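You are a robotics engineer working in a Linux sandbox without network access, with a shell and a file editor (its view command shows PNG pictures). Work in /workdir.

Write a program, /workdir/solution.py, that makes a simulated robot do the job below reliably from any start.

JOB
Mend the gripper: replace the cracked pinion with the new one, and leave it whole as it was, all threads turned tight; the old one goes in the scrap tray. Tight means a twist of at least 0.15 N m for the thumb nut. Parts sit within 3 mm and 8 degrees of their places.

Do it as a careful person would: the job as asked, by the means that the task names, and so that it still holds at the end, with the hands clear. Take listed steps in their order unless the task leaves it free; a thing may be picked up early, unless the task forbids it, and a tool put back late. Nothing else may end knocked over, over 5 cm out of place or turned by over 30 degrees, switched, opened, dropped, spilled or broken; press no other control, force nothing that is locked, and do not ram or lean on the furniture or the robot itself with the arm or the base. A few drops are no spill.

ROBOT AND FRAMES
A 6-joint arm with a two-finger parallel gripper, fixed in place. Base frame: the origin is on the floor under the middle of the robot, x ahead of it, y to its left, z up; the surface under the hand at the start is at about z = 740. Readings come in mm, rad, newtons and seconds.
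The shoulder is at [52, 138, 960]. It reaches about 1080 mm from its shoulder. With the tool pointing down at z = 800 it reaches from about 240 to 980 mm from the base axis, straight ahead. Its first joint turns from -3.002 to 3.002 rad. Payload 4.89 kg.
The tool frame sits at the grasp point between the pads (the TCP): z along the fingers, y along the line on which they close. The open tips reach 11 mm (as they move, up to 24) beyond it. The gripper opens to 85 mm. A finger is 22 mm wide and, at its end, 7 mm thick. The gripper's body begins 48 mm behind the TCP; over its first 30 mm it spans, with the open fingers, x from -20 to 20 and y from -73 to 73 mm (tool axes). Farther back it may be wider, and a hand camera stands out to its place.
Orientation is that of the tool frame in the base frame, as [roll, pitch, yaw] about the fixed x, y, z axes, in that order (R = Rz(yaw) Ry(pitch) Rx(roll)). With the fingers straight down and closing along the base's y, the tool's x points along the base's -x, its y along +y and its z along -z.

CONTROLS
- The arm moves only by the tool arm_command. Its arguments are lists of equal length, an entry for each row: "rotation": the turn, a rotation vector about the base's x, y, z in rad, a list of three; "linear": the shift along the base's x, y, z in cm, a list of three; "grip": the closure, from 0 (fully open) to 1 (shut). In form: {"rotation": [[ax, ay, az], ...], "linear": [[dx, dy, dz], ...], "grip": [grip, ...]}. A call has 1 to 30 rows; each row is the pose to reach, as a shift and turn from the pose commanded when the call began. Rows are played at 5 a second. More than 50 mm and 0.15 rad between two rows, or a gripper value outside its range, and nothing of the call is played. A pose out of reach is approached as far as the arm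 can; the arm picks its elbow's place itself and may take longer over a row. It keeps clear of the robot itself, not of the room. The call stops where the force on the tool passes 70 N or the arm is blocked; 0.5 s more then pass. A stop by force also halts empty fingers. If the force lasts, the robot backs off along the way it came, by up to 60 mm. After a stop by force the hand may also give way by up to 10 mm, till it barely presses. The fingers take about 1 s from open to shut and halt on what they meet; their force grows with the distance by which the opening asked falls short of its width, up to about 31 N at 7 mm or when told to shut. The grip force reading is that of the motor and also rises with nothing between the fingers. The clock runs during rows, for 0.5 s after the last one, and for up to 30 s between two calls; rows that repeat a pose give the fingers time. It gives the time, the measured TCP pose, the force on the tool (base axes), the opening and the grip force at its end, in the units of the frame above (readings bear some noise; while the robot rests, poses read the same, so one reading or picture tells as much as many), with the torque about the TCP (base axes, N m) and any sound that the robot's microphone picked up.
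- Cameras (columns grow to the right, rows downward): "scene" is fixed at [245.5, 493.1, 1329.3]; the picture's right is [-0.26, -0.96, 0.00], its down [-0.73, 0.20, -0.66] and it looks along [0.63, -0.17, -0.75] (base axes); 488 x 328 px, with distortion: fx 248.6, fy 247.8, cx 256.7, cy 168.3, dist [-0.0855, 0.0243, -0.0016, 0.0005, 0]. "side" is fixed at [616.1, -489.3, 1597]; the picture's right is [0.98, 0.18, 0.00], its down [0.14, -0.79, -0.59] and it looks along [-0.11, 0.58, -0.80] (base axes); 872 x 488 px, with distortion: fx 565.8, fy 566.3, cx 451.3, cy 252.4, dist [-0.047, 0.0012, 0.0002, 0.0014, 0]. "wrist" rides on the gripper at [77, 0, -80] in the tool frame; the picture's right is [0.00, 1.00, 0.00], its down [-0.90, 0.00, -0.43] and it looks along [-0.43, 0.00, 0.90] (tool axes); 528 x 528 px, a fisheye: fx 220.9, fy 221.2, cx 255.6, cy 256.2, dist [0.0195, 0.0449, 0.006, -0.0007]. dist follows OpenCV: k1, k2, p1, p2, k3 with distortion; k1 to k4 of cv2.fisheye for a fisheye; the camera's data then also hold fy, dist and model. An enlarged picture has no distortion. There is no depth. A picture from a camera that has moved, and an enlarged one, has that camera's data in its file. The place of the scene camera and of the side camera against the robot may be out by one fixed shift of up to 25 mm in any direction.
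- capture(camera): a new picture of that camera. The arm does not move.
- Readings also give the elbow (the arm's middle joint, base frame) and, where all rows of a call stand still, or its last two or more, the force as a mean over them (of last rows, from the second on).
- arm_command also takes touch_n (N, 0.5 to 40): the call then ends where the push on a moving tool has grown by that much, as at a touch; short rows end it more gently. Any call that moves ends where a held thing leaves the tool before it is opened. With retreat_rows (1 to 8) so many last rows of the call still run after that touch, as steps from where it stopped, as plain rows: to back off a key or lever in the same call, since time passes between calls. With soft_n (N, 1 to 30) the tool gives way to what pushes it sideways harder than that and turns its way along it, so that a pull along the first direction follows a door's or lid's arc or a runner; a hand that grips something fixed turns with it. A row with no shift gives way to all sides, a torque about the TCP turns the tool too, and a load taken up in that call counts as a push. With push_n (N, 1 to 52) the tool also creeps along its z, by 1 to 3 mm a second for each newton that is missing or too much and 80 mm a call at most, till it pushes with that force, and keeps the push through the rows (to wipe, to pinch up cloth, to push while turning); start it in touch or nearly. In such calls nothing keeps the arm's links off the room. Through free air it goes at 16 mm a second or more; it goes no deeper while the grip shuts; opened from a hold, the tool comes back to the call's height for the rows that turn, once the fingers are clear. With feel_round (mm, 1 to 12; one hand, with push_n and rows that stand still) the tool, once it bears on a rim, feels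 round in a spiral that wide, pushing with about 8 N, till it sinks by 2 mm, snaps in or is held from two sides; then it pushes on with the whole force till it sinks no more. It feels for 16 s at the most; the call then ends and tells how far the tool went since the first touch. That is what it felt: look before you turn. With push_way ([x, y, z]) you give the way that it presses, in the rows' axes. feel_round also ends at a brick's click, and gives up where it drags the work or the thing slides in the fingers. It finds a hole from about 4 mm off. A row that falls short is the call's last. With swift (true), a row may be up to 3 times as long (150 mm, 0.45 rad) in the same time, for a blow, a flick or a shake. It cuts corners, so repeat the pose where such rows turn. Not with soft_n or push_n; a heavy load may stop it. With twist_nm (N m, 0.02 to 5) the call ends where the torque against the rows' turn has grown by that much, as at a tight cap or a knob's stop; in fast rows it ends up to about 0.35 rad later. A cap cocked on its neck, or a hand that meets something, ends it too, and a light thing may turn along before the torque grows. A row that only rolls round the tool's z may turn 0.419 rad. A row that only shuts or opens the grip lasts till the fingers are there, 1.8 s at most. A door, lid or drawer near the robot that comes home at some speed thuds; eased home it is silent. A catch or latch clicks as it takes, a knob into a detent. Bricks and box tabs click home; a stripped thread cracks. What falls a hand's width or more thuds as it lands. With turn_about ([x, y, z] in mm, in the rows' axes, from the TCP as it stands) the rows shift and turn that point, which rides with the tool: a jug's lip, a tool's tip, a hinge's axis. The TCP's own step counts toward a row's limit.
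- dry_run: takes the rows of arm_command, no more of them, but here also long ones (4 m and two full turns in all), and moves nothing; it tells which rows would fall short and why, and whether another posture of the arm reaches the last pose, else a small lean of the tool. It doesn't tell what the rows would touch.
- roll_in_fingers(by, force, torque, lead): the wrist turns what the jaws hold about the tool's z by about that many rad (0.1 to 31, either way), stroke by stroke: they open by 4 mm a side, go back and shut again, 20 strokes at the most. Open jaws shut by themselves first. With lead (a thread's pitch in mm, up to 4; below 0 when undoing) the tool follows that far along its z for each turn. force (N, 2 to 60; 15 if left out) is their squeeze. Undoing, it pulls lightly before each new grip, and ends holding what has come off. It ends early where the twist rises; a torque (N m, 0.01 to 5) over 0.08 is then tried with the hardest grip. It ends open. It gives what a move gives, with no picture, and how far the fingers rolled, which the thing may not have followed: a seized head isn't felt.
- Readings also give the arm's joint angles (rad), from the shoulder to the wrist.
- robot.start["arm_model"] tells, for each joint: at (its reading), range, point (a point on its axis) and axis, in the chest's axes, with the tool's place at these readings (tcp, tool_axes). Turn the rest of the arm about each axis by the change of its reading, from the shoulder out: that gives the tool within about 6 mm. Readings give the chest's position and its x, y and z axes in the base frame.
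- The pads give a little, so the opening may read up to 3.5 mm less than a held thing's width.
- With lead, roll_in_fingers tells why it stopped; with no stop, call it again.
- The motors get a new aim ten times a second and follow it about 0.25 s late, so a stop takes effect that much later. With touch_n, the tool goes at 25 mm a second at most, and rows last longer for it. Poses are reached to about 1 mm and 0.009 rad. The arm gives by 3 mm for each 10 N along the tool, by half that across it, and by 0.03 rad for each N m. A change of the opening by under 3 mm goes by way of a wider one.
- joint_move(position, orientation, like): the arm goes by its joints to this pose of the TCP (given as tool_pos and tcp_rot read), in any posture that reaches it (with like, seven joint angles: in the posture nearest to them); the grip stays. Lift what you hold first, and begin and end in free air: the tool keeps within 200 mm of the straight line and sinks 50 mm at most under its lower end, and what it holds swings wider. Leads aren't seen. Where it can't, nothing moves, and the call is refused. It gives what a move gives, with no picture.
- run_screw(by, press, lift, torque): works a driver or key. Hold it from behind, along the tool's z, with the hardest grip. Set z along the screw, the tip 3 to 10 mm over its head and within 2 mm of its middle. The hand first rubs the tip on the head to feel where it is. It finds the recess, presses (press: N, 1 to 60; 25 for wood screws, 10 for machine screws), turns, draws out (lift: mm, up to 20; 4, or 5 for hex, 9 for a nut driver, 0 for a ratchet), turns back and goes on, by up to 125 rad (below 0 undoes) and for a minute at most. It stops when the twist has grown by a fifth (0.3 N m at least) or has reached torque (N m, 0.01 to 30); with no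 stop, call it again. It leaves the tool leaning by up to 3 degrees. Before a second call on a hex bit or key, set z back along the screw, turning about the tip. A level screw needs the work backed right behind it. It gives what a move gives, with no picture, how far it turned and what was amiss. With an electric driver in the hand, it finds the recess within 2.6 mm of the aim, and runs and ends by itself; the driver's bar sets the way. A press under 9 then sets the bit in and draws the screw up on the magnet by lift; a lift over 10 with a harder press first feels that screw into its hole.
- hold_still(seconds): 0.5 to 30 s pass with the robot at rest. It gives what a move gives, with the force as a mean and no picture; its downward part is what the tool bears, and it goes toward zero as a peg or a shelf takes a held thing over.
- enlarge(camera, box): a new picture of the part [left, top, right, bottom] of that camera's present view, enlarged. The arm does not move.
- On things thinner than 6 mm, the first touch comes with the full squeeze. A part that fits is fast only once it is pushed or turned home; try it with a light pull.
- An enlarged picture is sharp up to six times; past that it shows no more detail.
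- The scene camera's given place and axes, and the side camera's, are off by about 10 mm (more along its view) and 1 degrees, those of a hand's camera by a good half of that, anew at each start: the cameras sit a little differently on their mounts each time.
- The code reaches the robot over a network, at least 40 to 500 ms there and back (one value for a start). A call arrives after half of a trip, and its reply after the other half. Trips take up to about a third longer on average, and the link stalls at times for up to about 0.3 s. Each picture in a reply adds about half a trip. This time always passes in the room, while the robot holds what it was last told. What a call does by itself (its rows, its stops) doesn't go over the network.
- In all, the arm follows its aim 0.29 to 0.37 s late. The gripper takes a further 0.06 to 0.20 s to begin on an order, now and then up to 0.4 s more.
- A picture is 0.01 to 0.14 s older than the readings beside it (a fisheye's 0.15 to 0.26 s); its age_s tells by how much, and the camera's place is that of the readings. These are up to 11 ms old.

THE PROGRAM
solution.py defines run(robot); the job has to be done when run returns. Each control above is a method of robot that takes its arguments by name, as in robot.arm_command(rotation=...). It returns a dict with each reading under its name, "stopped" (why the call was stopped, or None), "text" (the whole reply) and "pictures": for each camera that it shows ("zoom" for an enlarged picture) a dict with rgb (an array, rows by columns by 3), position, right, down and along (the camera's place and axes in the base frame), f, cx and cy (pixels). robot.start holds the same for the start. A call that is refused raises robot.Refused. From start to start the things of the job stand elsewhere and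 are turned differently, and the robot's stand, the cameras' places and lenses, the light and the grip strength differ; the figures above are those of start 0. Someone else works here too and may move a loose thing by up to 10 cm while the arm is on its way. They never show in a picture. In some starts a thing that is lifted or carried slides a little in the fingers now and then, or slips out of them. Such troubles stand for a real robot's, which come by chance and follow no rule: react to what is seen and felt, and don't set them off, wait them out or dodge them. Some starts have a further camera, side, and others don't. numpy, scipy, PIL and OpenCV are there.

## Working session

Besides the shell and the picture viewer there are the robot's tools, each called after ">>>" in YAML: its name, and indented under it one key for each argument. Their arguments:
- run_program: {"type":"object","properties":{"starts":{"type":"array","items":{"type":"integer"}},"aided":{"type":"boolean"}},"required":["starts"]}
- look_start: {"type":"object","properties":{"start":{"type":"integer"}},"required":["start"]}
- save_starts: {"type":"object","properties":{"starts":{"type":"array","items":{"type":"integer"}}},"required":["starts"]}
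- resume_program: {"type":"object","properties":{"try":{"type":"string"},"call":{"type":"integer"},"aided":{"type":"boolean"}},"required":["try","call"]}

Start 0 reads:
clock: 0.0
tool_pos: [511.8, 161.5, 1081.9]
tcp_rot: [-3.141, 0.0, 3.142]
force: [-0.3, 0.0, -0.4]
ft_torque: [-0.02, 0.01, 0.01]
grip_width: 85.1
finger_force: 0.0
joint angles: [0.061, -0.063, 0.0, 1.787, 1.724, 1.571, 0.061]
elbow: [33.1, 1.9, 1382.9]
chest position: [0.0, 0.1, 960.1]
chest axes: [[1.0, 0.0, 0.0], [0.0, 1.0, 0.0], [0.0, 0.0, 1.0]]
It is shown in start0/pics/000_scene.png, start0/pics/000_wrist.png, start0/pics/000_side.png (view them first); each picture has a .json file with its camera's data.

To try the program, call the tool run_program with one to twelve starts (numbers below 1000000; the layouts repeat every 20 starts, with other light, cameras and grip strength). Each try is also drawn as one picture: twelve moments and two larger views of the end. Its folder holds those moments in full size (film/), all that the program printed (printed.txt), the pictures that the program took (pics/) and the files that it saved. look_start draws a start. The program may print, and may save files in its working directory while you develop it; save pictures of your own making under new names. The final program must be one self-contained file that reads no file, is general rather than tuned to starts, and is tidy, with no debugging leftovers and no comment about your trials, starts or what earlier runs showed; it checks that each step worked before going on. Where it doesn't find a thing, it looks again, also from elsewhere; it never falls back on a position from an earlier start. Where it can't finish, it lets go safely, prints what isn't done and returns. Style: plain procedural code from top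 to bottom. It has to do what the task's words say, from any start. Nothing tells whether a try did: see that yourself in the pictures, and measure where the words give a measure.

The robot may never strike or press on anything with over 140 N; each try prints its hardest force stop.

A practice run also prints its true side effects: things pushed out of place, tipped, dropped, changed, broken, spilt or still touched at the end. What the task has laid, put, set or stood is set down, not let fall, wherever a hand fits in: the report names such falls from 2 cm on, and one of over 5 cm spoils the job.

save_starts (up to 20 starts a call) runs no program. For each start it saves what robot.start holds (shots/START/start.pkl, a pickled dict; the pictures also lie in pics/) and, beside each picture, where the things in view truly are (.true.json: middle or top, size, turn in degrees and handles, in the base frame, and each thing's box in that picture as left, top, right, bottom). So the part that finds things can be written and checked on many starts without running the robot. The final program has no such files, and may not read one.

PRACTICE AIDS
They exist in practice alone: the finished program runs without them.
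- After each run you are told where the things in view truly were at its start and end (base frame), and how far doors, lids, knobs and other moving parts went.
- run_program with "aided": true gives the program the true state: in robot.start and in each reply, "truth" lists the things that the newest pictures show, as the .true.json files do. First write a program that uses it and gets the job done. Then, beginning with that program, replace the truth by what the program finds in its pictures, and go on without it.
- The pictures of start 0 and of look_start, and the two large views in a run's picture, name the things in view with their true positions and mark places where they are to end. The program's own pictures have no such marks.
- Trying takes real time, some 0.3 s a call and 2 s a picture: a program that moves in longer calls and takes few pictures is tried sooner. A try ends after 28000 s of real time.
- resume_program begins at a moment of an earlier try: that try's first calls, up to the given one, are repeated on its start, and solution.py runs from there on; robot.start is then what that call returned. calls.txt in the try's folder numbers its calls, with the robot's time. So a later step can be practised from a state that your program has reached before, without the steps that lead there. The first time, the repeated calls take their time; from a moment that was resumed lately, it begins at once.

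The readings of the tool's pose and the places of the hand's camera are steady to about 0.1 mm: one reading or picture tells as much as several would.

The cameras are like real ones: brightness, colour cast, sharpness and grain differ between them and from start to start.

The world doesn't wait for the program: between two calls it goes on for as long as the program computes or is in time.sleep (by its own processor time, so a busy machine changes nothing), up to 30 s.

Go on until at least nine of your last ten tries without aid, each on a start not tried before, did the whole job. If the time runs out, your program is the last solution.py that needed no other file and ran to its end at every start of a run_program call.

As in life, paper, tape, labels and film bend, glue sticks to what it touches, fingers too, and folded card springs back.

```bash
cd /workdir; ls -laR . | head -60; cat start0/pics/*.json
```

```text
.:
total 16
drwxr-xr-x  4 agent agent 4096 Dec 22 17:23 .
drwxr-xr-x 22 root  root  4096 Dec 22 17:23 ..
drwxr-xr-x  2 agent agent 4096 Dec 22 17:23 pics
drwxr-xr-x  3 agent agent 4096 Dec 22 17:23 start0

./pics:
total 8
drwxr-xr-x 2 agent agent 4096 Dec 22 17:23 .
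drwxr-xr-x 4 agent agent 4096 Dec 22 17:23 ..

./start0:
total 12
drwxr-xr-x 3 agent agent 4096 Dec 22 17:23 .
drwxr-xr-x 4 agent agent 4096 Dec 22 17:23 ..
drwxr-xr-x 2 agent agent 4096 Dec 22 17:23 pics

./start0/pics:
total 1040
drwxr-xr-x 2 agent agent   4096 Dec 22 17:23 .
drwxr-xr-x 3 agent agent   4096 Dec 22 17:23 ..
-rw-r--r-- 1 agent agent    274 Jan  1  1970 000_scene.json
-rw-r--r-- 1 agent agent 199887 Jan  1  1970 000_scene.png
-rw-r--r-- 1 agent agent    273 Jan  1  1970 000_side.json
-rw-r--r-- 1 agent agent 511877 Jan  1  1970 000_side.png
-rw-r--r-- 1 agent agent    268 Jan  1  1970 000_wrist.json
-rw-r--r-- 1 agent agent 330291 Jan  1  1970 000_wrist.png
{"position": [245.5, 493.1, 1329.3], "right": [-0.2644, -0.9644, 0.0], "down": [-0.7262, 0.1991, -0.6581], "along": [0.6346, -0.174, -0.753], "f": 248.6, "cx": 256.7, "cy": 168.3, "fy": 247.8, "dist": [-0.0855, 0.0243, -0.0016, 0.0005, 0], "model": "radial", "age_s": 0.066}{"position": [616.1, -489.3, 1597.0], "right": [0.9842, 0.1769, 0.0], "down": [0.1423, -0.7919, -0.5938], "along": [-0.1051, 0.5845, -0.8046], "f": 565.8, "cx": 451.3, "cy": 252.4, "fy": 566.3, "dist": [-0.047, 0.0012, 0.0002, 0.0014, 0], "model": "radial", "age_s": 0.102}{"position": [435.1, 161.8, 1162.3], "right": [-0.0013, 1.0, 0.0014], "down": [0.9021, 0.0006, 0.4315], "along": [0.4315, 0.0018, -0.9021], "f": 220.9, "cx": 255.6, "cy": 256.2, "fy": 221.2, "dist": [0.0195, 0.0449, 0.006, -0.0007], "model": "fisheye", "age_s": 0.184}
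```

View /workdir/start0/pics/000_scene.png

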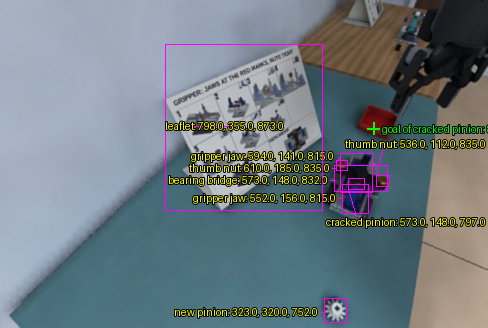

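View /workdir/start0/pics/000_wrist.png

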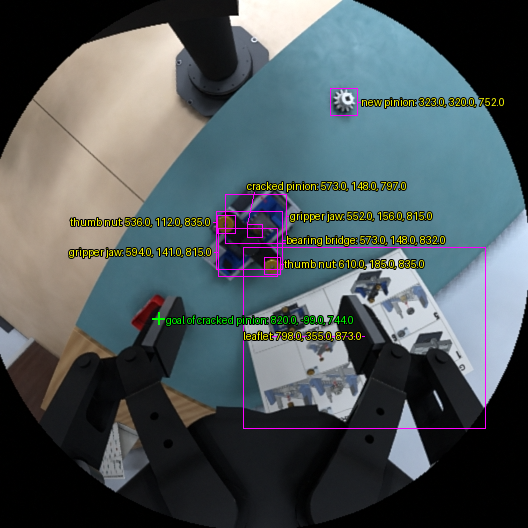

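View /workdir/start0/pics/000_side.png

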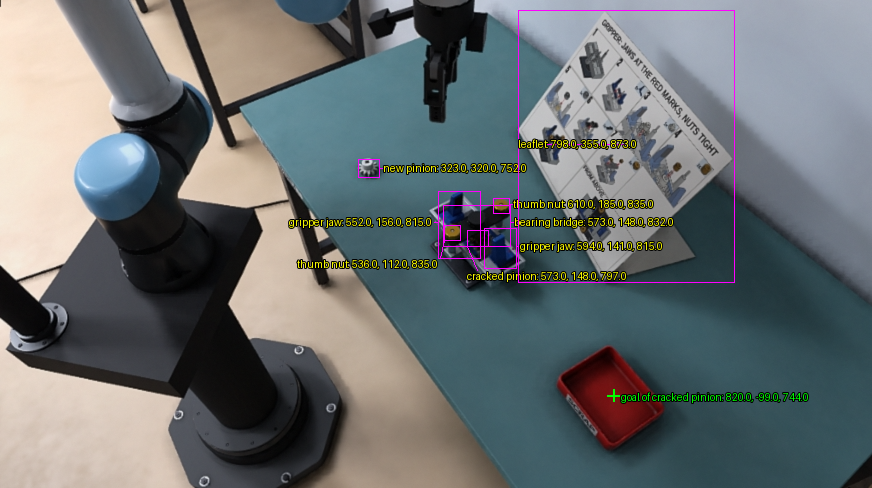

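>>> save_starts:
  starts: [0,1,2,3,4,5,6,7,8,9,10,11,12,13,14,15,16,17,18,19]

```text
shots/0: start.pkl, pics/000_scene.true.json, pics/000_wrist.true.json, pics/000_side.true.json
shots/1: start.pkl, pics/000_scene.true.json, pics/000_wrist.true.json, pics/000_side.true.json
shots/2: start.pkl, pics/000_scene.true.json, pics/000_wrist.true.json, pics/000_side.true.json
shots/3: start.pkl, pics/000_scene.true.json, pics/000_wrist.true.json, pics/000_side.true.json
shots/4: start.pkl, pics/000_scene.true.json, pics/000_wrist.true.json, pics/000_side.true.json
shots/5: start.pkl, pics/000_scene.true.json, pics/000_wrist.true.json, pics/000_side.true.json
shots/6: start.pkl, pics/000_scene.true.json, pics/000_wrist.true.json, pics/000_side.true.json
shots/7: start.pkl, pics/000_scene.true.json, pics/000_wrist.true.json, pics/000_side.true.json
shots/8: start.pkl, pics/000_scene.true.json, pics/000_wrist.true.json, pics/000_side.true.json
shots/9: start.pkl, pics/000_scene.true.json, pics/000_wrist.true.json, pics/000_side.true.json
shots/10: start.pkl, pics/000_scene.true.json, pics/000_wrist.true.json, pics/000_side.true.json
shots/11: start.pkl, pics/000_scene.true.json, pics/000_wrist.true.json, pics/000_side.true.json
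shots/12: start.pkl, pics/000_scene.true.json, pics/000_wrist.true.json, pics/000_side.true.json
shots/13: start.pkl, pics/000_scene.true.json, pics/000_wrist.true.json, pics/000_side.true.json
shots/14: start.pkl, pics/000_scene.true.json, pics/000_wrist.true.json, pics/000_side.true.json
shots/15: start.pkl, pics/000_scene.true.json, pics/000_wrist.true.json, pics/000_side.true.json
shots/16: start.pkl, pics/000_scene.true.json, pics/000_wrist.true.json, pics/000_side.true.json
shots/17: start.pkl, pics/000_scene.true.json, pics/000_wrist.true.json, pics/000_side.true.json
shots/18: start.pkl, pics/000_scene.true.json, pics/000_wrist.true.json, pics/000_side.true.json
shots/19: start.pkl, pics/000_scene.true.json, pics/000_wrist.true.json, pics/000_side.true.json
```

```bash
cd /workdir; nproc; free -g; python3 -c "import numpy,scipy,cv2,PIL,sys;print(sys.version,numpy.__version__,scipy.__version__,cv2.__version__,PIL.__version__)"; pip list 2>/dev/null | head -50
```

```text
2
               total        used        free      shared  buff/cache   available
Mem:               3           0           3           0           0           3
Swap:              0           0           0
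3.13.15 (main, Aug  5 2026, 12:25:43) [GCC 15.3.0] 2.3.5 1.16.1 4.12.0 12.3.0
```

```bash
cd /workdir; cat shots/0/pics/000_side.true.json; echo; python3 -c "
import pickle
s=pickle.load(open('shots/0/start.pkl','rb'))
for k,v in s.items():
    if k=='pictures':
        for c,p in v.items(): print(c,{a:(b.shape if a=='rgb' else b) for a,b in p.items()})
    else: print(k,v)
"; ls shots/0/pics
```

```text
{"time_s": 0.0, "things": [{"name": "gripper jaw", "centre": [552.0, 156.0, 815.0], "size": [112.0, 41.0, 66.0], "yaw": -45.0, "tilt": 0, "foot_top_z": [782.0, 848.0], "box": [438, 191, 480, 258]}, {"name": "gripper jaw", "centre": [594.0, 141.0, 815.0], "size": [112.0, 41.0, 66.0], "yaw": 135.0, "tilt": 0, "foot_top_z": [782.0, 848.0], "box": [484, 228, 516, 268]}, {"name": "new pinion", "centre": [323.0, 320.0, 752.0], "size": [42.0, 42.0, 24.0], "yaw": -69.0, "tilt": 0, "foot_top_z": [740.0, 764.0], "box": [358, 159, 379, 177]}, {"name": "bearing bridge", "centre": [573.0, 148.0, 832.0], "size": [36.0, 132.0, 20.0], "yaw": -45.0, "tilt": 0, "foot_top_z": [822.0, 842.0], "box": [443, 205, 510, 246]}, {"name": "thumb nut", "centre": [536.0, 112.0, 835.0], "size": [26.0, 26.0, 15.0], "yaw": -45.0, "tilt": 0, "foot_top_z": [828.0, 843.0], "box": [444, 225, 460, 240]}, {"name": "thumb nut", "centre": [610.0, 185.0, 835.0], "size": [26.0, 26.0, 15.0], "yaw": -45.0, "tilt": 0, "foot_top_z": [828.0, 843.0], "box": [493, 198, 509, 213]}, {"name": "cracked pinion", "centre": [573.0, 148.0, 797.0], "size": [42.0, 42.0, 24.0], "yaw": -45.0, "tilt": 0, "foot_top_z": [785.0, 809.0], "box": [467, 230, 488, 246]}, {"name": "scrap", "top": [820.0, -99.0, 744.0], "size": [124.0, 104.0], "yaw": -48.0}, {"name": "leaflet", "centre": [798.0, 355.0, 873.0], "size": [420.0, 193.0, 265.0],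 "yaw": -63.0, "tilt": 0, "foot_top_z": [740.0, 1005.0], "box": [518, 10, 734, 282]}]}
stopped None
text clock: 0.0
tool_pos: [511.8, 161.5, 1081.9]
tcp_rot: [-3.141, 0.0, 3.142]
force: [-0.3, 0.0, -0.4]
ft_torque: [-0.02, 0.01, 0.01]
grip_width: 85.1
finger_force: 0.0
joint angles: [0.061, -0.063, 0.0, 1.787, 1.724, 1.571, 0.061]
elbow: [33.1, 1.9, 1382.9]
chest position: [0.0, 0.1, 960.1]
chest axes: [[1.0, 0.0, 0.0], [0.0, 1.0, 0.0], [0.0, 0.0, 1.0]]
clock 0.0
tool_pos [511.8, 161.5, 1081.9]
tcp_rot [-3.141, 0.0, 3.142]
force [-0.3, 0.0, -0.4]
ft_torque [-0.02, 0.01, 0.01]
grip_width 85.1
finger_force 0.0
joint angles [0.061, -0.063, 0.0, 1.787, 1.724, 1.571, 0.061]
elbow [33.1, 1.9, 1382.9]
chest position [0.0, 0.1, 960.1]
chest axes [[1.0, 0.0, 0.0], [0.0, 1.0, 0.0], [0.0, 0.0, 1.0]]
scene {'position': array([ 245.5,  493.1, 1329.3]), 'right': array([-0.2644, -0.9644,  0.    ]), 'down': array([-0.7262,  0.1991, -0.6581]), 'along': array([ 0.6346, -0.174 , -0.753 ]), 'f': 248.6, 'cx': 256.7, 'cy': 168.3, 'fy': 247.8, 'dist': array([-0.0855,  0.0243, -0.0016,  0.0005,  0.    ]), 'model': 'radial', 'age_s': 0.066, 'rgb': (328, 488, 3)}
wrist {'position': array([ 435.1,  161.8, 1162.3]), 'right': array([-0.0013,  1.    ,  0.0014]), 'down': array([9.021e-01, 6.000e-04, 4.315e-01]), 'along': array([ 0.4315,  0.0018, -0.9021]), 'f': 220.9, 'cx': 255.6, 'cy': 256.2, 'fy': 221.2, 'dist': array([ 0.0195,  0.0449,  0.006 , -0.0007]), 'model': 'fisheye', 'age_s': 0.184, 'rgb': (528, 528, 3)}
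side {'position': array([ 616.1, -489.3, 1597. ]), 'right': array([0.9842, 0.1769, 0.    ]), 'down': array([ 0.1423, -0.7919, -0.5938]), 'along': array([-0.1051,  0.5845, -0.8046]), 'f': 565.8, 'cx': 451.3, 'cy': 252.4, 'fy': 566.3, 'dist': array([-0.047 ,  0.0012,  0.0002,  0.0014,  0.    ]), 'model': 'radial', 'age_s': 0.102, 'rgb': (488, 872, 3)}
arm_model {'at': [0.06074, -0.06301, 0.0, 1.78739, 1.72473, 1.57097, 0.06039], 'range': [[-2.96706, 2.96706], [-1.65806, 1.95477], [0.0, 0.0], [0.03491, 2.86234], [-1.15192, 4.76475], [-2.96706, 2.96706], [-3.05433, 3.05433]], 'point': [[60.0, 0.0, 0.0], [51.6, 137.7, 0.0], [51.6, 137.7, 0.0], [32.9, 5.4, 424.2], [419.6, 28.8, 364.1], [411.9, 155.6, 364.1], [511.7, 161.7, 264.1]], 'axis': [[0.0, 0.0, 1.0], [-0.0606, 0.9982, 0.0], [0.0, 0.0, 0.0], [-0.0606, 0.9982, 0.0], [0.0606, -0.9982, 0.0], [-0.9982, -0.0606, -0.0001], [0.0001, -0.0001, -1.0]], 'slides': [False, False, False, False, False, False, False], 'tcp': [511.7, 161.7, 122.1], 'tool_axes': [[-1.0, -0.0003, -0.0001], [-0.0003, 1.0, -0.0001], [0.0001, -0.0001, -1.0]]}
000_scene.json
000_scene.png
000_scene.true.json
000_side.json
000_side.png
000_side.true.json
000_wrist.json
000_wrist.png
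000_wrist.true.json
```

```bash
cd /workdir; python3 -c "
import pickle,json,numpy as np
from PIL import Image
ims=[];w=[]
for i in range(20):
    s=pickle.load(open(f'shots/{i}/start.pkl','rb'))
    T={}
    for c in s['pictures']:
        for t in json.load(open(f'shots/{i}/pics/000_{c}.true.json'))['things']:
            T[t['name']+str(t.get('centre',''))]=t
    print(i,s['tool_pos'],s['tcp_rot'],list(s['pictures']),s['joint angles'], s['chest position'])
    for t in T.values(): print('    ',t['name'],t.get('centre',t.get('top')),t['size'],t['yaw'])
    ims.append(s['pictures']['scene']['rgb']); w.append(s['pictures']['wrist']['rgb'])
print([a.shape for a in ims],[a.shape for a in w])
import cv2
M=np.vstack([np.hstack([cv2.resize(a,(488,328)) for a in ims[r*4:r*4+4]]) for r in range(5)])
Image.fromarray(M).save('pics/all_scene.png')
M=np.vstack([np.hstack([cv2.resize(a,(400,400)) for a in w[r*5:r*5+5]]) for r in range(4)])
Image.fromarray(M).save('pics/all_wrist.png')
" > starts.txt; head -70 starts.txt; grep -E '^[0-9]|^\[' starts.txt
```

```text
0 [511.8, 161.5, 1081.9] [-3.141, 0.0, 3.142] ['scene', 'wrist', 'side'] [0.061, -0.063, 0.0, 1.787, 1.724, 1.571, 0.061] [0.0, 0.1, 960.1]
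     gripper jaw [552.0, 156.0, 815.0] [112.0, 41.0, 66.0] -45.0
     gripper jaw [594.0, 141.0, 815.0] [112.0, 41.0, 66.0] 135.0
     new pinion [323.0, 320.0, 752.0] [42.0, 42.0, 24.0] -69.0
     bearing bridge [573.0, 148.0, 832.0] [36.0, 132.0, 20.0] -45.0
     thumb nut [536.0, 112.0, 835.0] [26.0, 26.0, 15.0] -45.0
     thumb nut [610.0, 185.0, 835.0] [26.0, 26.0, 15.0] -45.0
     cracked pinion [573.0, 148.0, 797.0] [42.0, 42.0, 24.0] -45.0
     scrap [820.0, -99.0, 744.0] [124.0, 104.0] -48.0
     leaflet [798.0, 355.0, 873.0] [420.0, 193.0, 265.0] -63.0
1 [617.5, -77.8, 1077.1] [3.141, 0.0, 3.141] ['scene', 'wrist', 'side'] [-0.379, 0.14, 0.0, 1.588, 1.73, 1.571, -0.379] [-0.0, -0.0, 959.9]
     gripper jaw [517.0, 262.0, 815.0] [112.0, 41.0, 66.0] -45.0
     gripper jaw [558.0, 247.0, 815.0] [112.0, 41.0, 66.0] 135.0
     new pinion [484.0, 447.0, 752.0] [42.0, 42.0, 24.0] -109.0
     bearing bridge [537.0, 254.0, 832.0] [36.0, 132.0, 20.0] -45.0
     thumb nut [501.0, 218.0, 835.0] [26.0, 26.0, 15.0] -45.0
     thumb nut [574.0, 291.0, 835.0] [26.0, 26.0, 15.0] -45.0
     cracked pinion [537.0, 254.0, 797.0] [42.0, 42.0, 24.0] -45.0
     scrap [785.0, 7.0, 744.0] [124.0, 104.0] -48.0
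     scrap tray [785.0, 7.0, 755.0] [130.0, 110.0, 30.0] -48.0
2 [556.2, -138.8, 1091.3] [3.142, 0.0, 3.141] ['scene', 'wrist', 'side'] [-0.536, 0.021, 0.0, 1.682, 1.703, 1.571, -0.536] [0.1, 0.1, 959.8]
     gripper jaw [623.0, 156.0, 815.0] [112.0, 41.0, 66.0] -45.0
     gripper jaw [664.0, 141.0, 815.0] [112.0, 41.0, 66.0] 135.0
     new pinion [416.0, 362.0, 752.0] [42.0, 42.0, 24.0] -157.0
     bearing bridge [643.0, 148.0, 832.0] [36.0, 132.0, 20.0] -45.0
     thumb nut [607.0, 112.0, 835.0] [26.0, 26.0, 15.0] -45.0
     thumb nut [680.0, 185.0, 835.0] [26.0, 26.0, 15.0] -45.0
     cracked pinion [643.0, 148.0, 797.0] [42.0, 42.0, 24.0] -45.0
     scrap [891.0, -99.0, 744.0] [124.0, 104.0] -48.0
3 [380.1, 413.0, 1118.5] [-3.142, 0.0, 3.141] ['scene', 'wrist', 'side'] [0.653, 0.033, 0.0, 1.6, 1.632, 1.571, 0.653] [0.1, -0.1, 960.0]
     gripper jaw [658.0, 120.0, 815.0] [112.0, 41.0, 66.0] -45.0
     gripper jaw [700.0, 106.0, 815.0] [112.0, 41.0, 66.0] 135.0
     new pinion [386.0, 324.0, 752.0] [42.0, 42.0, 24.0] 114.0
     bearing bridge [679.0, 113.0, 832.0] [36.0, 132.0, 20.0] -45.0
     thumb nut [642.0, 76.0, 835.0] [26.0, 26.0, 15.0] -45.0
     thumb nut [716.0, 150.0, 835.0] [26.0, 26.0, 15.0] -45.0
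     cracked pinion [679.0, 113.0, 797.0] [42.0, 42.0, 24.0] -45.0
     scrap [926.0, -135.0, 744.0] [124.0, 104.0] -48.0
4 [556.6, -66.7, 1122.0] [-3.141, 0.0, -3.141] ['scene', 'wrist', 'side'] [-0.405, -0.021, 0.0, 1.644, 1.625, 1.571, -0.405] [-0.0, -0.1, 959.9]
     gripper jaw [729.0, 191.0, 815.0] [112.0, 41.0, 66.0] -45.0
     gripper jaw [770.0, 177.0, 815.0] [112.0, 41.0, 66.0] 135.0
     new pinion [706.0, 378.0, 752.0] [42.0, 42.0, 24.0] -166.0
     bearing bridge [750.0, 184.0, 832.0] [36.0, 132.0, 20.0] -45.0
     thumb nut [713.0, 147.0, 835.0] [26.0, 26.0, 15.0] -45.0
     thumb nut [786.0, 221.0, 835.0] [26.0, 26.0, 15.0] -45.0
     cracked pinion [750.0, 184.0, 797.0] [42.0, 42.0, 24.0] -45.0
     scrap [997.0, -64.0, 744.0] [124.0, 104.0] -48.0
5 [467.5, 277.4, 1118.3] [-3.141, 0.002, 3.141] ['scene', 'wrist', 'side'] [0.323, -0.04, 0.0, 1.674, 1.635, 1.571, 0.323] [0.0, -0.2, 960.0]
     gripper jaw [587.0, 120.0, 815.0] [112.0, 41.0, 66.0] -45.0
     gripper jaw [629.0, 106.0, 815.0] [112.0, 41.0, 66.0] 135.0
     new pinion [483.0, 241.0, 752.0] [42.0, 42.0, 24.0] -6.0
     bearing bridge [608.0, 113.0, 832.0] [36.0, 132.0, 20.0] -45.0
     thumb nut [571.0, 76.0, 835.0] [26.0, 26.0, 15.0] -45.0
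     thumb nut [645.0, 150.0, 835.0] [26.0, 26.0, 15.0] -45.0
     cracked pinion [608.0, 113.0, 797.0] [42.0, 42.0, 24.0] -45.0
     scrap [856.0, -135.0, 744.0] [124.0, 104.0] -48.0
6 [537.7, -167.4, 1050.6] [3.141, 0.0, 3.142] ['scene', 'wrist', 'side'] [-0.604, 0.017, 0.0, 1.792, 1.81, 1.571, -0.604] [-0.0, 0.0, 960.1]
     gripper jaw [658.0, 120.0, 815.0] [112.0, 41.0, 66.0] -45.0
     gripper jaw [700.0, 106.0, 815.0] [112.0, 41.0, 66.0] 135.0
     new pinion [572.0, 357.0, 752.0] [42.0, 42.0, 24.0] 92.0
     bearing bridge [679.0, 113.0, 832.0] [36.0, 132.0, 20.0] -45.0
     thumb nut [642.0, 76.0, 835.0] [26.0, 26.0, 15.0] -45.0
     thumb nut [716.0, 150.0, 835.0] [26.0, 26.0, 15.0] -45.0
     cracked pinion [679.0, 113.0, 797.0] [42.0, 42.0, 24.0] -45.0
     scrap [926.0, -135.0, 744.0] [124.0, 104.0] -48.0
7 [568.2, 32.8, 1064.0] [3.142, 0.0, -3.141] ['scene', 'wrist', 'side'] [-0.202, 0.017, 0.0, 1.756, 1.773, 1.571, -0.202] [-0.1, 0.2, 960.0]
     gripper jaw [481.0, 227.0, 815.0] [112.0, 41.0, 66.0] -45.0
     gripper jaw [523.0, 212.0, 815.0] [112.0, 41.0, 66.0] 135.0
     new pinion [359.0, 393.0, 752.0] [42.0, 42.0, 24.0] 44.0
     bearing bridge [502.0, 219.0, 832.0] [36.0, 132.0, 20.0] -45.0
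0 [511.8, 161.5, 1081.9] [-3.141, 0.0, 3.142] ['scene', 'wrist', 'side'] [0.061, -0.063, 0.0, 1.787, 1.724, 1.571, 0.061] [0.0, 0.1, 960.1]
1 [617.5, -77.8, 1077.1] [3.141, 0.0, 3.141] ['scene', 'wrist', 'side'] [-0.379, 0.14, 0.0, 1.588, 1.73, 1.571, -0.379] [-0.0, -0.0, 959.9]
2 [556.2, -138.8, 1091.3] [3.142, 0.0, 3.141] ['scene', 'wrist', 'side'] [-0.536, 0.021, 0.0, 1.682, 1.703, 1.571, -0.536] [0.1, 0.1, 959.8]
3 [380.1, 413.0, 1118.5] [-3.142, 0.0, 3.141] ['scene', 'wrist', 'side'] [0.653, 0.033, 0.0, 1.6, 1.632, 1.571, 0.653] [0.1, -0.1, 960.0]
4 [556.6, -66.7, 1122.0] [-3.141, 0.0, -3.141] ['scene', 'wrist', 'side'] [-0.405, -0.021, 0.0, 1.644, 1.625, 1.571, -0.405] [-0.0, -0.1, 959.9]
5 [467.5, 277.4, 1118.3] [-3.141, 0.002, 3.141] ['scene', 'wrist', 'side'] [0.323, -0.04, 0.0, 1.674, 1.635, 1.571, 0.323] [0.0, -0.2, 960.0]
6 [537.7, -167.4, 1050.6] [3.141, 0.0, 3.142] ['scene', 'wrist', 'side'] [-0.604, 0.017, 0.0, 1.792, 1.81, 1.571, -0.604] [-0.0, 0.0, 960.1]
7 [568.2, 32.8, 1064.0] [3.142, 0.0, -3.141] ['scene', 'wrist', 'side'] [-0.202, 0.017, 0.0, 1.756, 1.773, 1.571, -0.202] [-0.1, 0.2, 960.0]
8 [552.7, 91.8, 1023.6] [-3.141, 0.0, 3.141] ['scene', 'wrist', 'side'] [-0.086, 0.023, 0.0, 1.857, 1.88, 1.571, -0.086] [-0.0, 0.0, 959.9]
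9 [402.4, -184.3, 1053.4] [-3.14, -0.002, -3.141] ['scene', 'wrist', 'side'] [-0.845, -0.286, 0.0, 2.042, 1.756, 1.573, -0.843] [0.0, -0.1, 959.9]
10 [590.1, -168.6, 1094.2] [3.141, 0.0, 3.142] ['scene', 'wrist', 'side'] [-0.552, 0.119, 0.0, 1.569, 1.688, 1.571, -0.55] [0.0, -0.1, 959.8]
11 [601.2, -83.0, 1086.4] [3.141, 0.0, -3.142] ['scene', 'wrist', 'side'] [-0.4, 0.099, 0.0, 1.609, 1.71, 1.571, -0.4] [-0.2, -0.2, 960.1]
12 [434.7, 461.4, 1106.5] [-3.141, 0.0, -3.142] ['scene', 'wrist', 'side'] [0.661, 0.209, 0.0, 1.431, 1.641, 1.571, 0.661] [-0.0, 0.1, 960.0]
13 [404.7, 175.8, 1113.2] [3.142, 0.002, 3.142] ['scene', 'wrist', 'side'] [0.119, -0.309, 0.0, 1.904, 1.597, 1.571, 0.119] [0.0, -0.0, 960.2]
14 [274.6, 427.7, 1114.3] [-3.141, 0.0, -3.141] ['scene', 'wrist', 'side'] [0.822, -0.075, 0.0, 1.716, 1.641, 1.571, 0.822] [0.1, 0.1, 960.1]
15 [337.6, 314.9, 1128.5] [-3.141, 0.0, 3.142] ['scene', 'wrist', 'side'] [0.524, -0.223, 0.0, 1.805, 1.581, 1.571, 0.524] [0.0, 0.1, 960.0]
16 [633.7, 85.2, 1092.3] [3.142, 0.002, -3.142] ['scene', 'wrist', 'side'] [-0.086, 0.176, 0.0, 1.508, 1.684, 1.571, -0.086] [-0.0, 0.1, 960.0]
17 [295.1, 404.0, 1058.4] [-3.142, -0.002, -3.142] ['scene', 'wrist', 'side'] [0.754, -0.082, 0.0, 1.866, 1.782, 1.571, 0.754] [-0.0, -0.0, 960.0]
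18 [447.8, -152.1, 1099.9] [3.141, 0.0, 3.141] ['scene', 'wrist', 'side'] [-0.7, -0.229, 0.0, 1.881, 1.653, 1.571, -0.7] [0.1, 0.0, 960.0]
19 [526.6, 190.8, 1046.0] [-3.142, 0.0, -3.142] ['scene', 'wrist', 'side'] [0.12, 0.016, 0.0, 1.805, 1.82, 1.571, 0.12] [0.0, 0.0, 960.1]
[(328, 488, 3), (328, 488, 3), (328, 488, 3), (328, 488, 3), (328, 488, 3), (328, 488, 3), (328, 488, 3), (328, 488, 3), (328, 488, 3), (328, 488, 3), (328, 488, 3), (328, 488, 3), (328, 488, 3), (328, 488, 3), (328, 488, 3), (328, 488, 3), (328, 488, 3), (328, 488, 3), (328, 488, 3), (328, 488, 3)] [(528, 528, 3), (528, 528, 3), (528, 528, 3), (528, 528, 3), (528, 528, 3), (528, 528, 3), (528, 528, 3), (528, 528, 3), (528, 528, 3), (528, 528, 3), (528, 528, 3), (528, 528, 3), (528, 528, 3), (528, 528, 3), (528, 528, 3), (528, 528, 3), (528, 528, 3), (528, 528, 3), (528, 528, 3), (528, 528, 3)]
```

View /workdir/pics/all_scene.png

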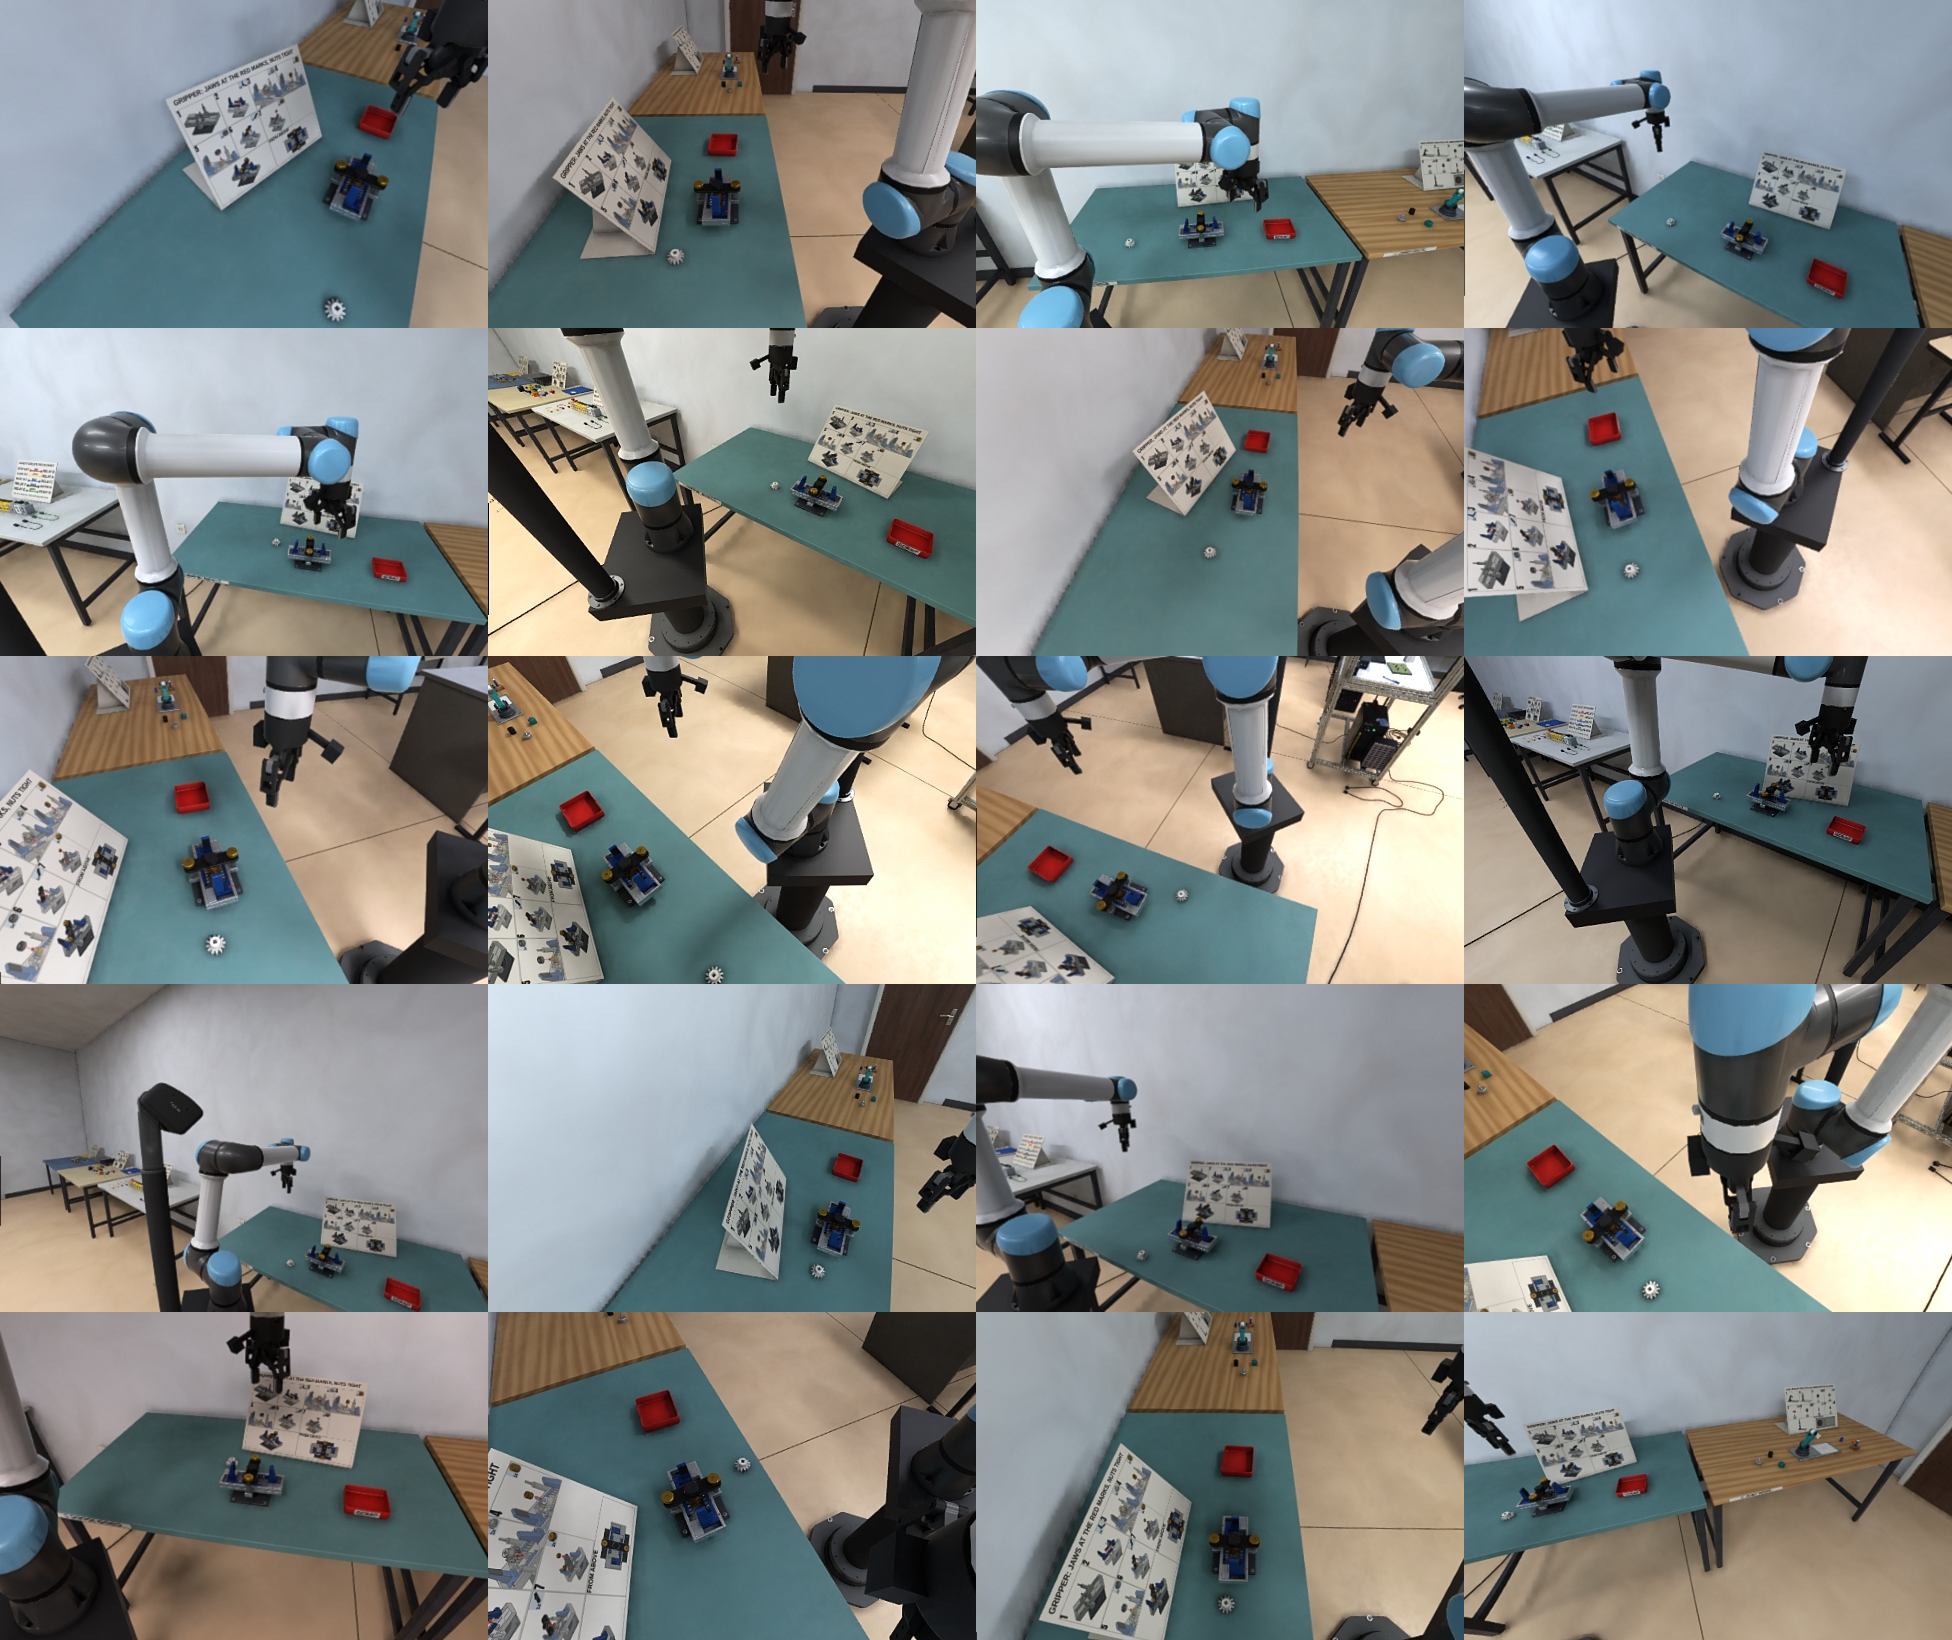

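View /workdir/pics/all_wrist.png

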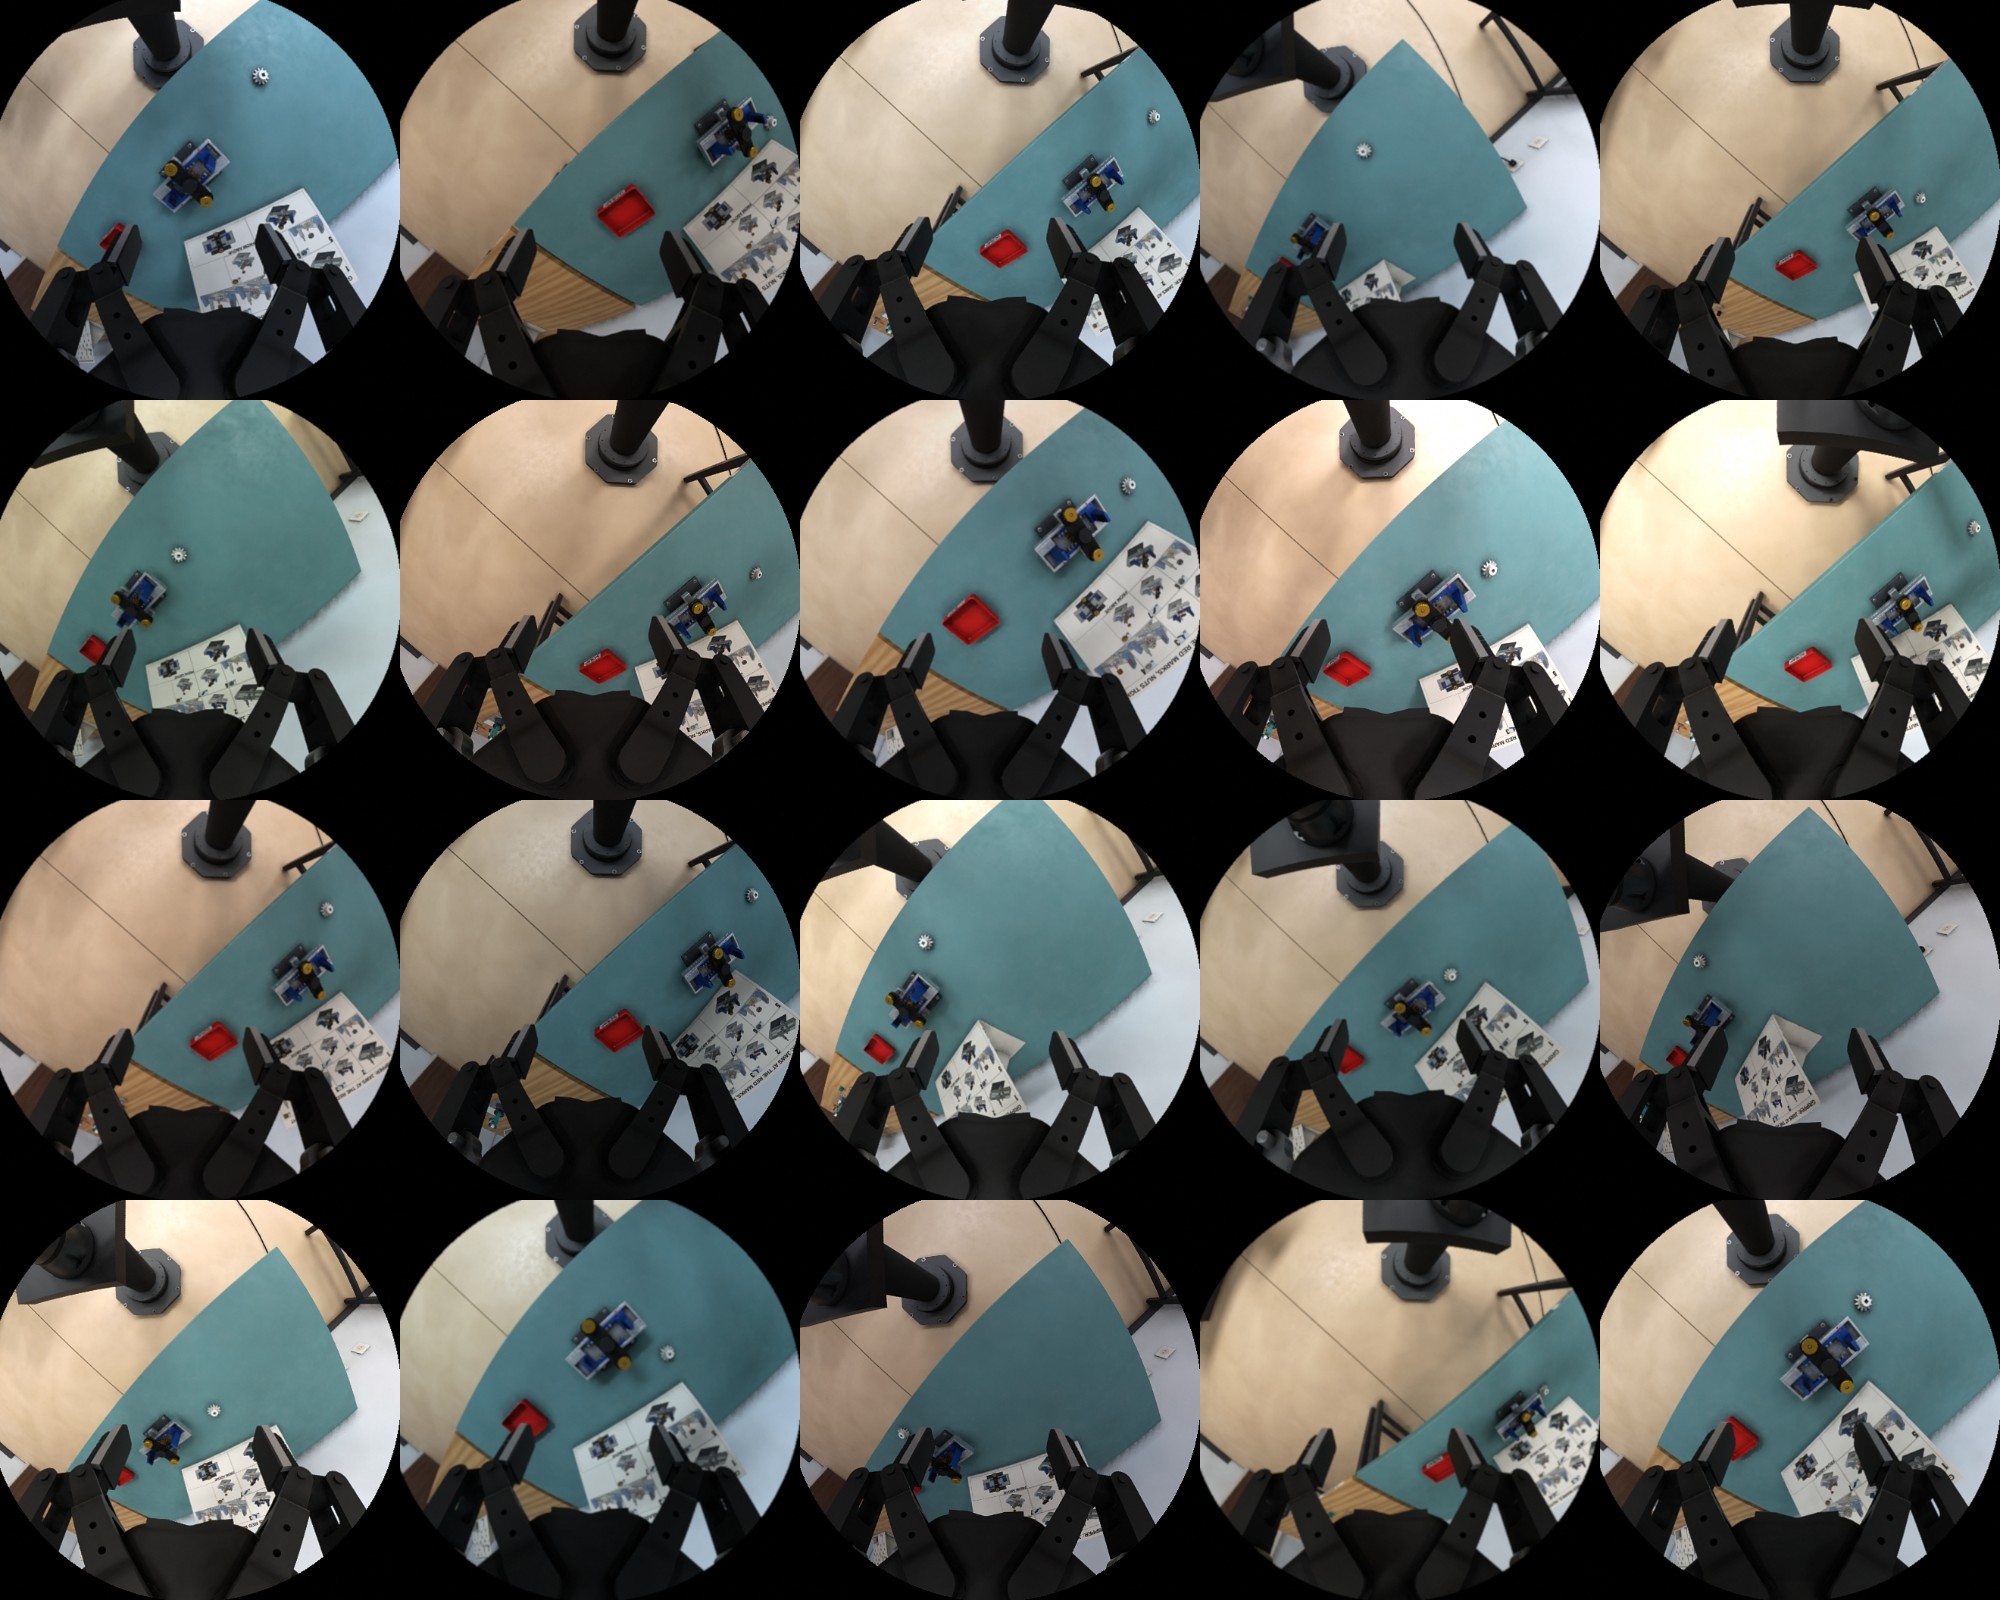

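```bash
cd /workdir; python3 -c "
import pickle,json,numpy as np
from scipy.spatial.transform import Rotation as Ro
np.set_printoptions(precision=2,suppress=True,linewidth=200)
for i in range(20):
    s=pickle.load(open(f'shots/{i}/start.pkl','rb'))
    T={}
    for c in s['pictures']:
        for t in json.load(open(f'shots/{i}/pics/000_{c}.true.json'))['things']:
            T[t['name']]=t
    b=T['bearing bridge']; c=np.array(b['centre'])
    y=np.radians(b['yaw']); Rb=np.array([[np.cos(y),-np.sin(y),0],[np.sin(y),np.cos(y),0],[0,0,1]])
    L=lambda t:(Rb.T@(np.array(t.get('centre',t.get('top')))-c))[:2].round()
    w=s['pictures']['wrist'];R=Ro.from_euler('xyz',s['tcp_rot']).as_matrix()
    print(i,c,b['yaw'],'new',L(T['new pinion']),'tray',L(T['scrap']),T['scrap']['yaw'],'leaf',(L(T['leaflet']),T['leaflet']['yaw']) if 'leaflet' in T else None,'cam',R.T@(w['position']-s['tool_pos']),R.T@w['along'],w['f'])
"
cat > solution.py <<'E'
import numpy as np, pickle
from scipy.spatial.transform import Rotation as Ro
def run(robot):
    s=robot.start
    robot.enlarge(camera='side',box=[510,0,740,290])
    robot.enlarge(camera='side',box=[410,170,550,310])
    robot.enlarge(camera='wrist',box=[195,175,315,295])
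    robot.enlarge(camera='wrist',box=[320,75,370,125])
    robot.enlarge(camera='scene',box=[160,40,330,215])
    r=robot.enlarge(camera='scene',box=[310,140,400,230])
    print(r['text']); print({k:(v if k!='rgb' else v.shape) for k,v in r['pictures']['zoom'].items()})
    r=robot.arm_command(rotation=[[0,0,0]],linear=[[0,0,1]],grip=[0])
    print(r['text']); print(r.keys(), r['pictures'].keys())
    r=robot.capture(camera='wrist')
    print(r['text']); print(r.keys(), r['pictures'].keys())
    print(dir(robot))
E
```

```text
0 [573. 148. 832.] -45.0 new [-298.  -55.] tray [349.  -0.] -48.0 leaf (array([ 13., 305.]), -63.0) cam [ 76.7    0.28 -80.4 ] [-0.43  0.    0.9 ] 220.9
1 [537. 254. 832.] -45.0 new [-174.   99.] tray [350.   1.] -48.0 leaf None cam [ 76.9   0.4 -80.3] [-0.43 -0.    0.9 ] 220.9
2 [643. 148. 832.] -45.0 new [-312.   -9.] tray [350.   1.] -48.0 leaf None cam [ 78.5   -0.08 -79.7 ] [-0.43 -0.    0.9 ] 220.9
3 [679. 113. 832.] -45.0 new [-356.  -58.] tray [350.  -1.] -48.0 leaf None cam [ 77.2    0.29 -80.1 ] [-0.43 -0.    0.9 ] 220.9
4 [750. 184. 832.] -45.0 new [-168.  106.] tray [350.  -1.] -48.0 leaf None cam [ 76.5  -0.2 -80.2] [-0.43 -0.    0.9 ] 220.9
5 [608. 113. 832.] -45.0 new [-179.    2.] tray [351.  -0.] -48.0 leaf None cam [ 76.74  -0.39 -79.85] [-0.43 -0.    0.9 ] 220.9
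6 [679. 113. 832.] -45.0 new [-248.   97.] tray [350.  -1.] -48.0 leaf None cam [ 77.     0.28 -79.9 ] [-0.43 -0.    0.9 ] 220.9
7 [502. 219. 832.] -45.0 new [-224.   22.] tray [350.   1.] -48.0 leaf None cam [ 77.    -0.19 -80.1 ] [-0.43  0.    0.9 ] 220.9
8 [679. 184. 832.] -45.0 new [-166.   37.] tray [350.  -1.] -48.0 leaf None cam [ 76.7    0.41 -80.3 ] [-0.43  0.    0.9 ] 220.9
9 [537. 113. 832.] -45.0 new [-350.    6.] tray [351.  -0.] -48.0 leaf None cam [ 77.16   0.12 -80.05] [-0.43  0.    0.9 ] 220.9
10 [643. 148. 832.] -45.0 new [-190.  -82.] tray [350.   1.] -48.0 leaf None cam [ 77.3   -0.02 -80.1 ] [-0.43 -0.    0.9 ] 220.9
11 [608. 254. 832.] -45.0 new [-250.  -54.] tray [350.   1.] -48.0 leaf None cam [ 77.4    0.12 -80.4 ] [-0.43 -0.    0.9 ] 220.9
12 [573. 219. 832.] -45.0 new [-158.  -80.] tray [349.  -0.] -48.0 leaf None cam [ 76.7    0.02 -80.3 ] [-0.43  0.    0.9 ] 220.9
13 [573. 219. 832.] -45.0 new [-149.   13.] tray [349.  -0.] -48.0 leaf None cam [ 76.74   0.3  -79.75] [-0.43  0.    0.9 ] 220.9
14 [502. 148. 832.] -45.0 new [-136. -138.] tray [350.   1.] -48.0 leaf None cam [ 76.7  -0.3 -80.2] [-0.43 -0.    0.9 ] 220.9
15 [643. 219. 832.] -45.0 new [-187.   43.] tray [350.   1.] -48.0 leaf None cam [ 77.2    0.08 -80.1 ] [-0.43  0.    0.9 ] 220.9
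16 [608. 113. 832.] -45.0 new [-103.  142.] tray [351.  -0.] -48.0 leaf (array([132., 313.]), -53.0) cam [ 76.84  -0.26 -80.25] [-0.43  0.    0.9 ] 220.9
17 [608. 254. 832.] -45.0 new [  61. -150.] tray [350.   1.] -48.0 leaf None cam [ 76.76   0.3  -80.05] [-0.43 -0.    0.9 ] 220.9
18 [644. 290. 832.] -45.0 new [-141.   16.] tray [350.  -1.] -48.0 leaf None cam [ 76.9   0.5 -80. ] [-0.43 -0.    0.9 ] 220.9
19 [537. 254. 832.] -45.0 new [-156.  -28.] tray [350.   1.] -48.0 leaf (array([138., 267.]), -34.0) cam [ 76.9  -0.1 -80.2] [-0.43 -0.    0.9 ] 220.9
```

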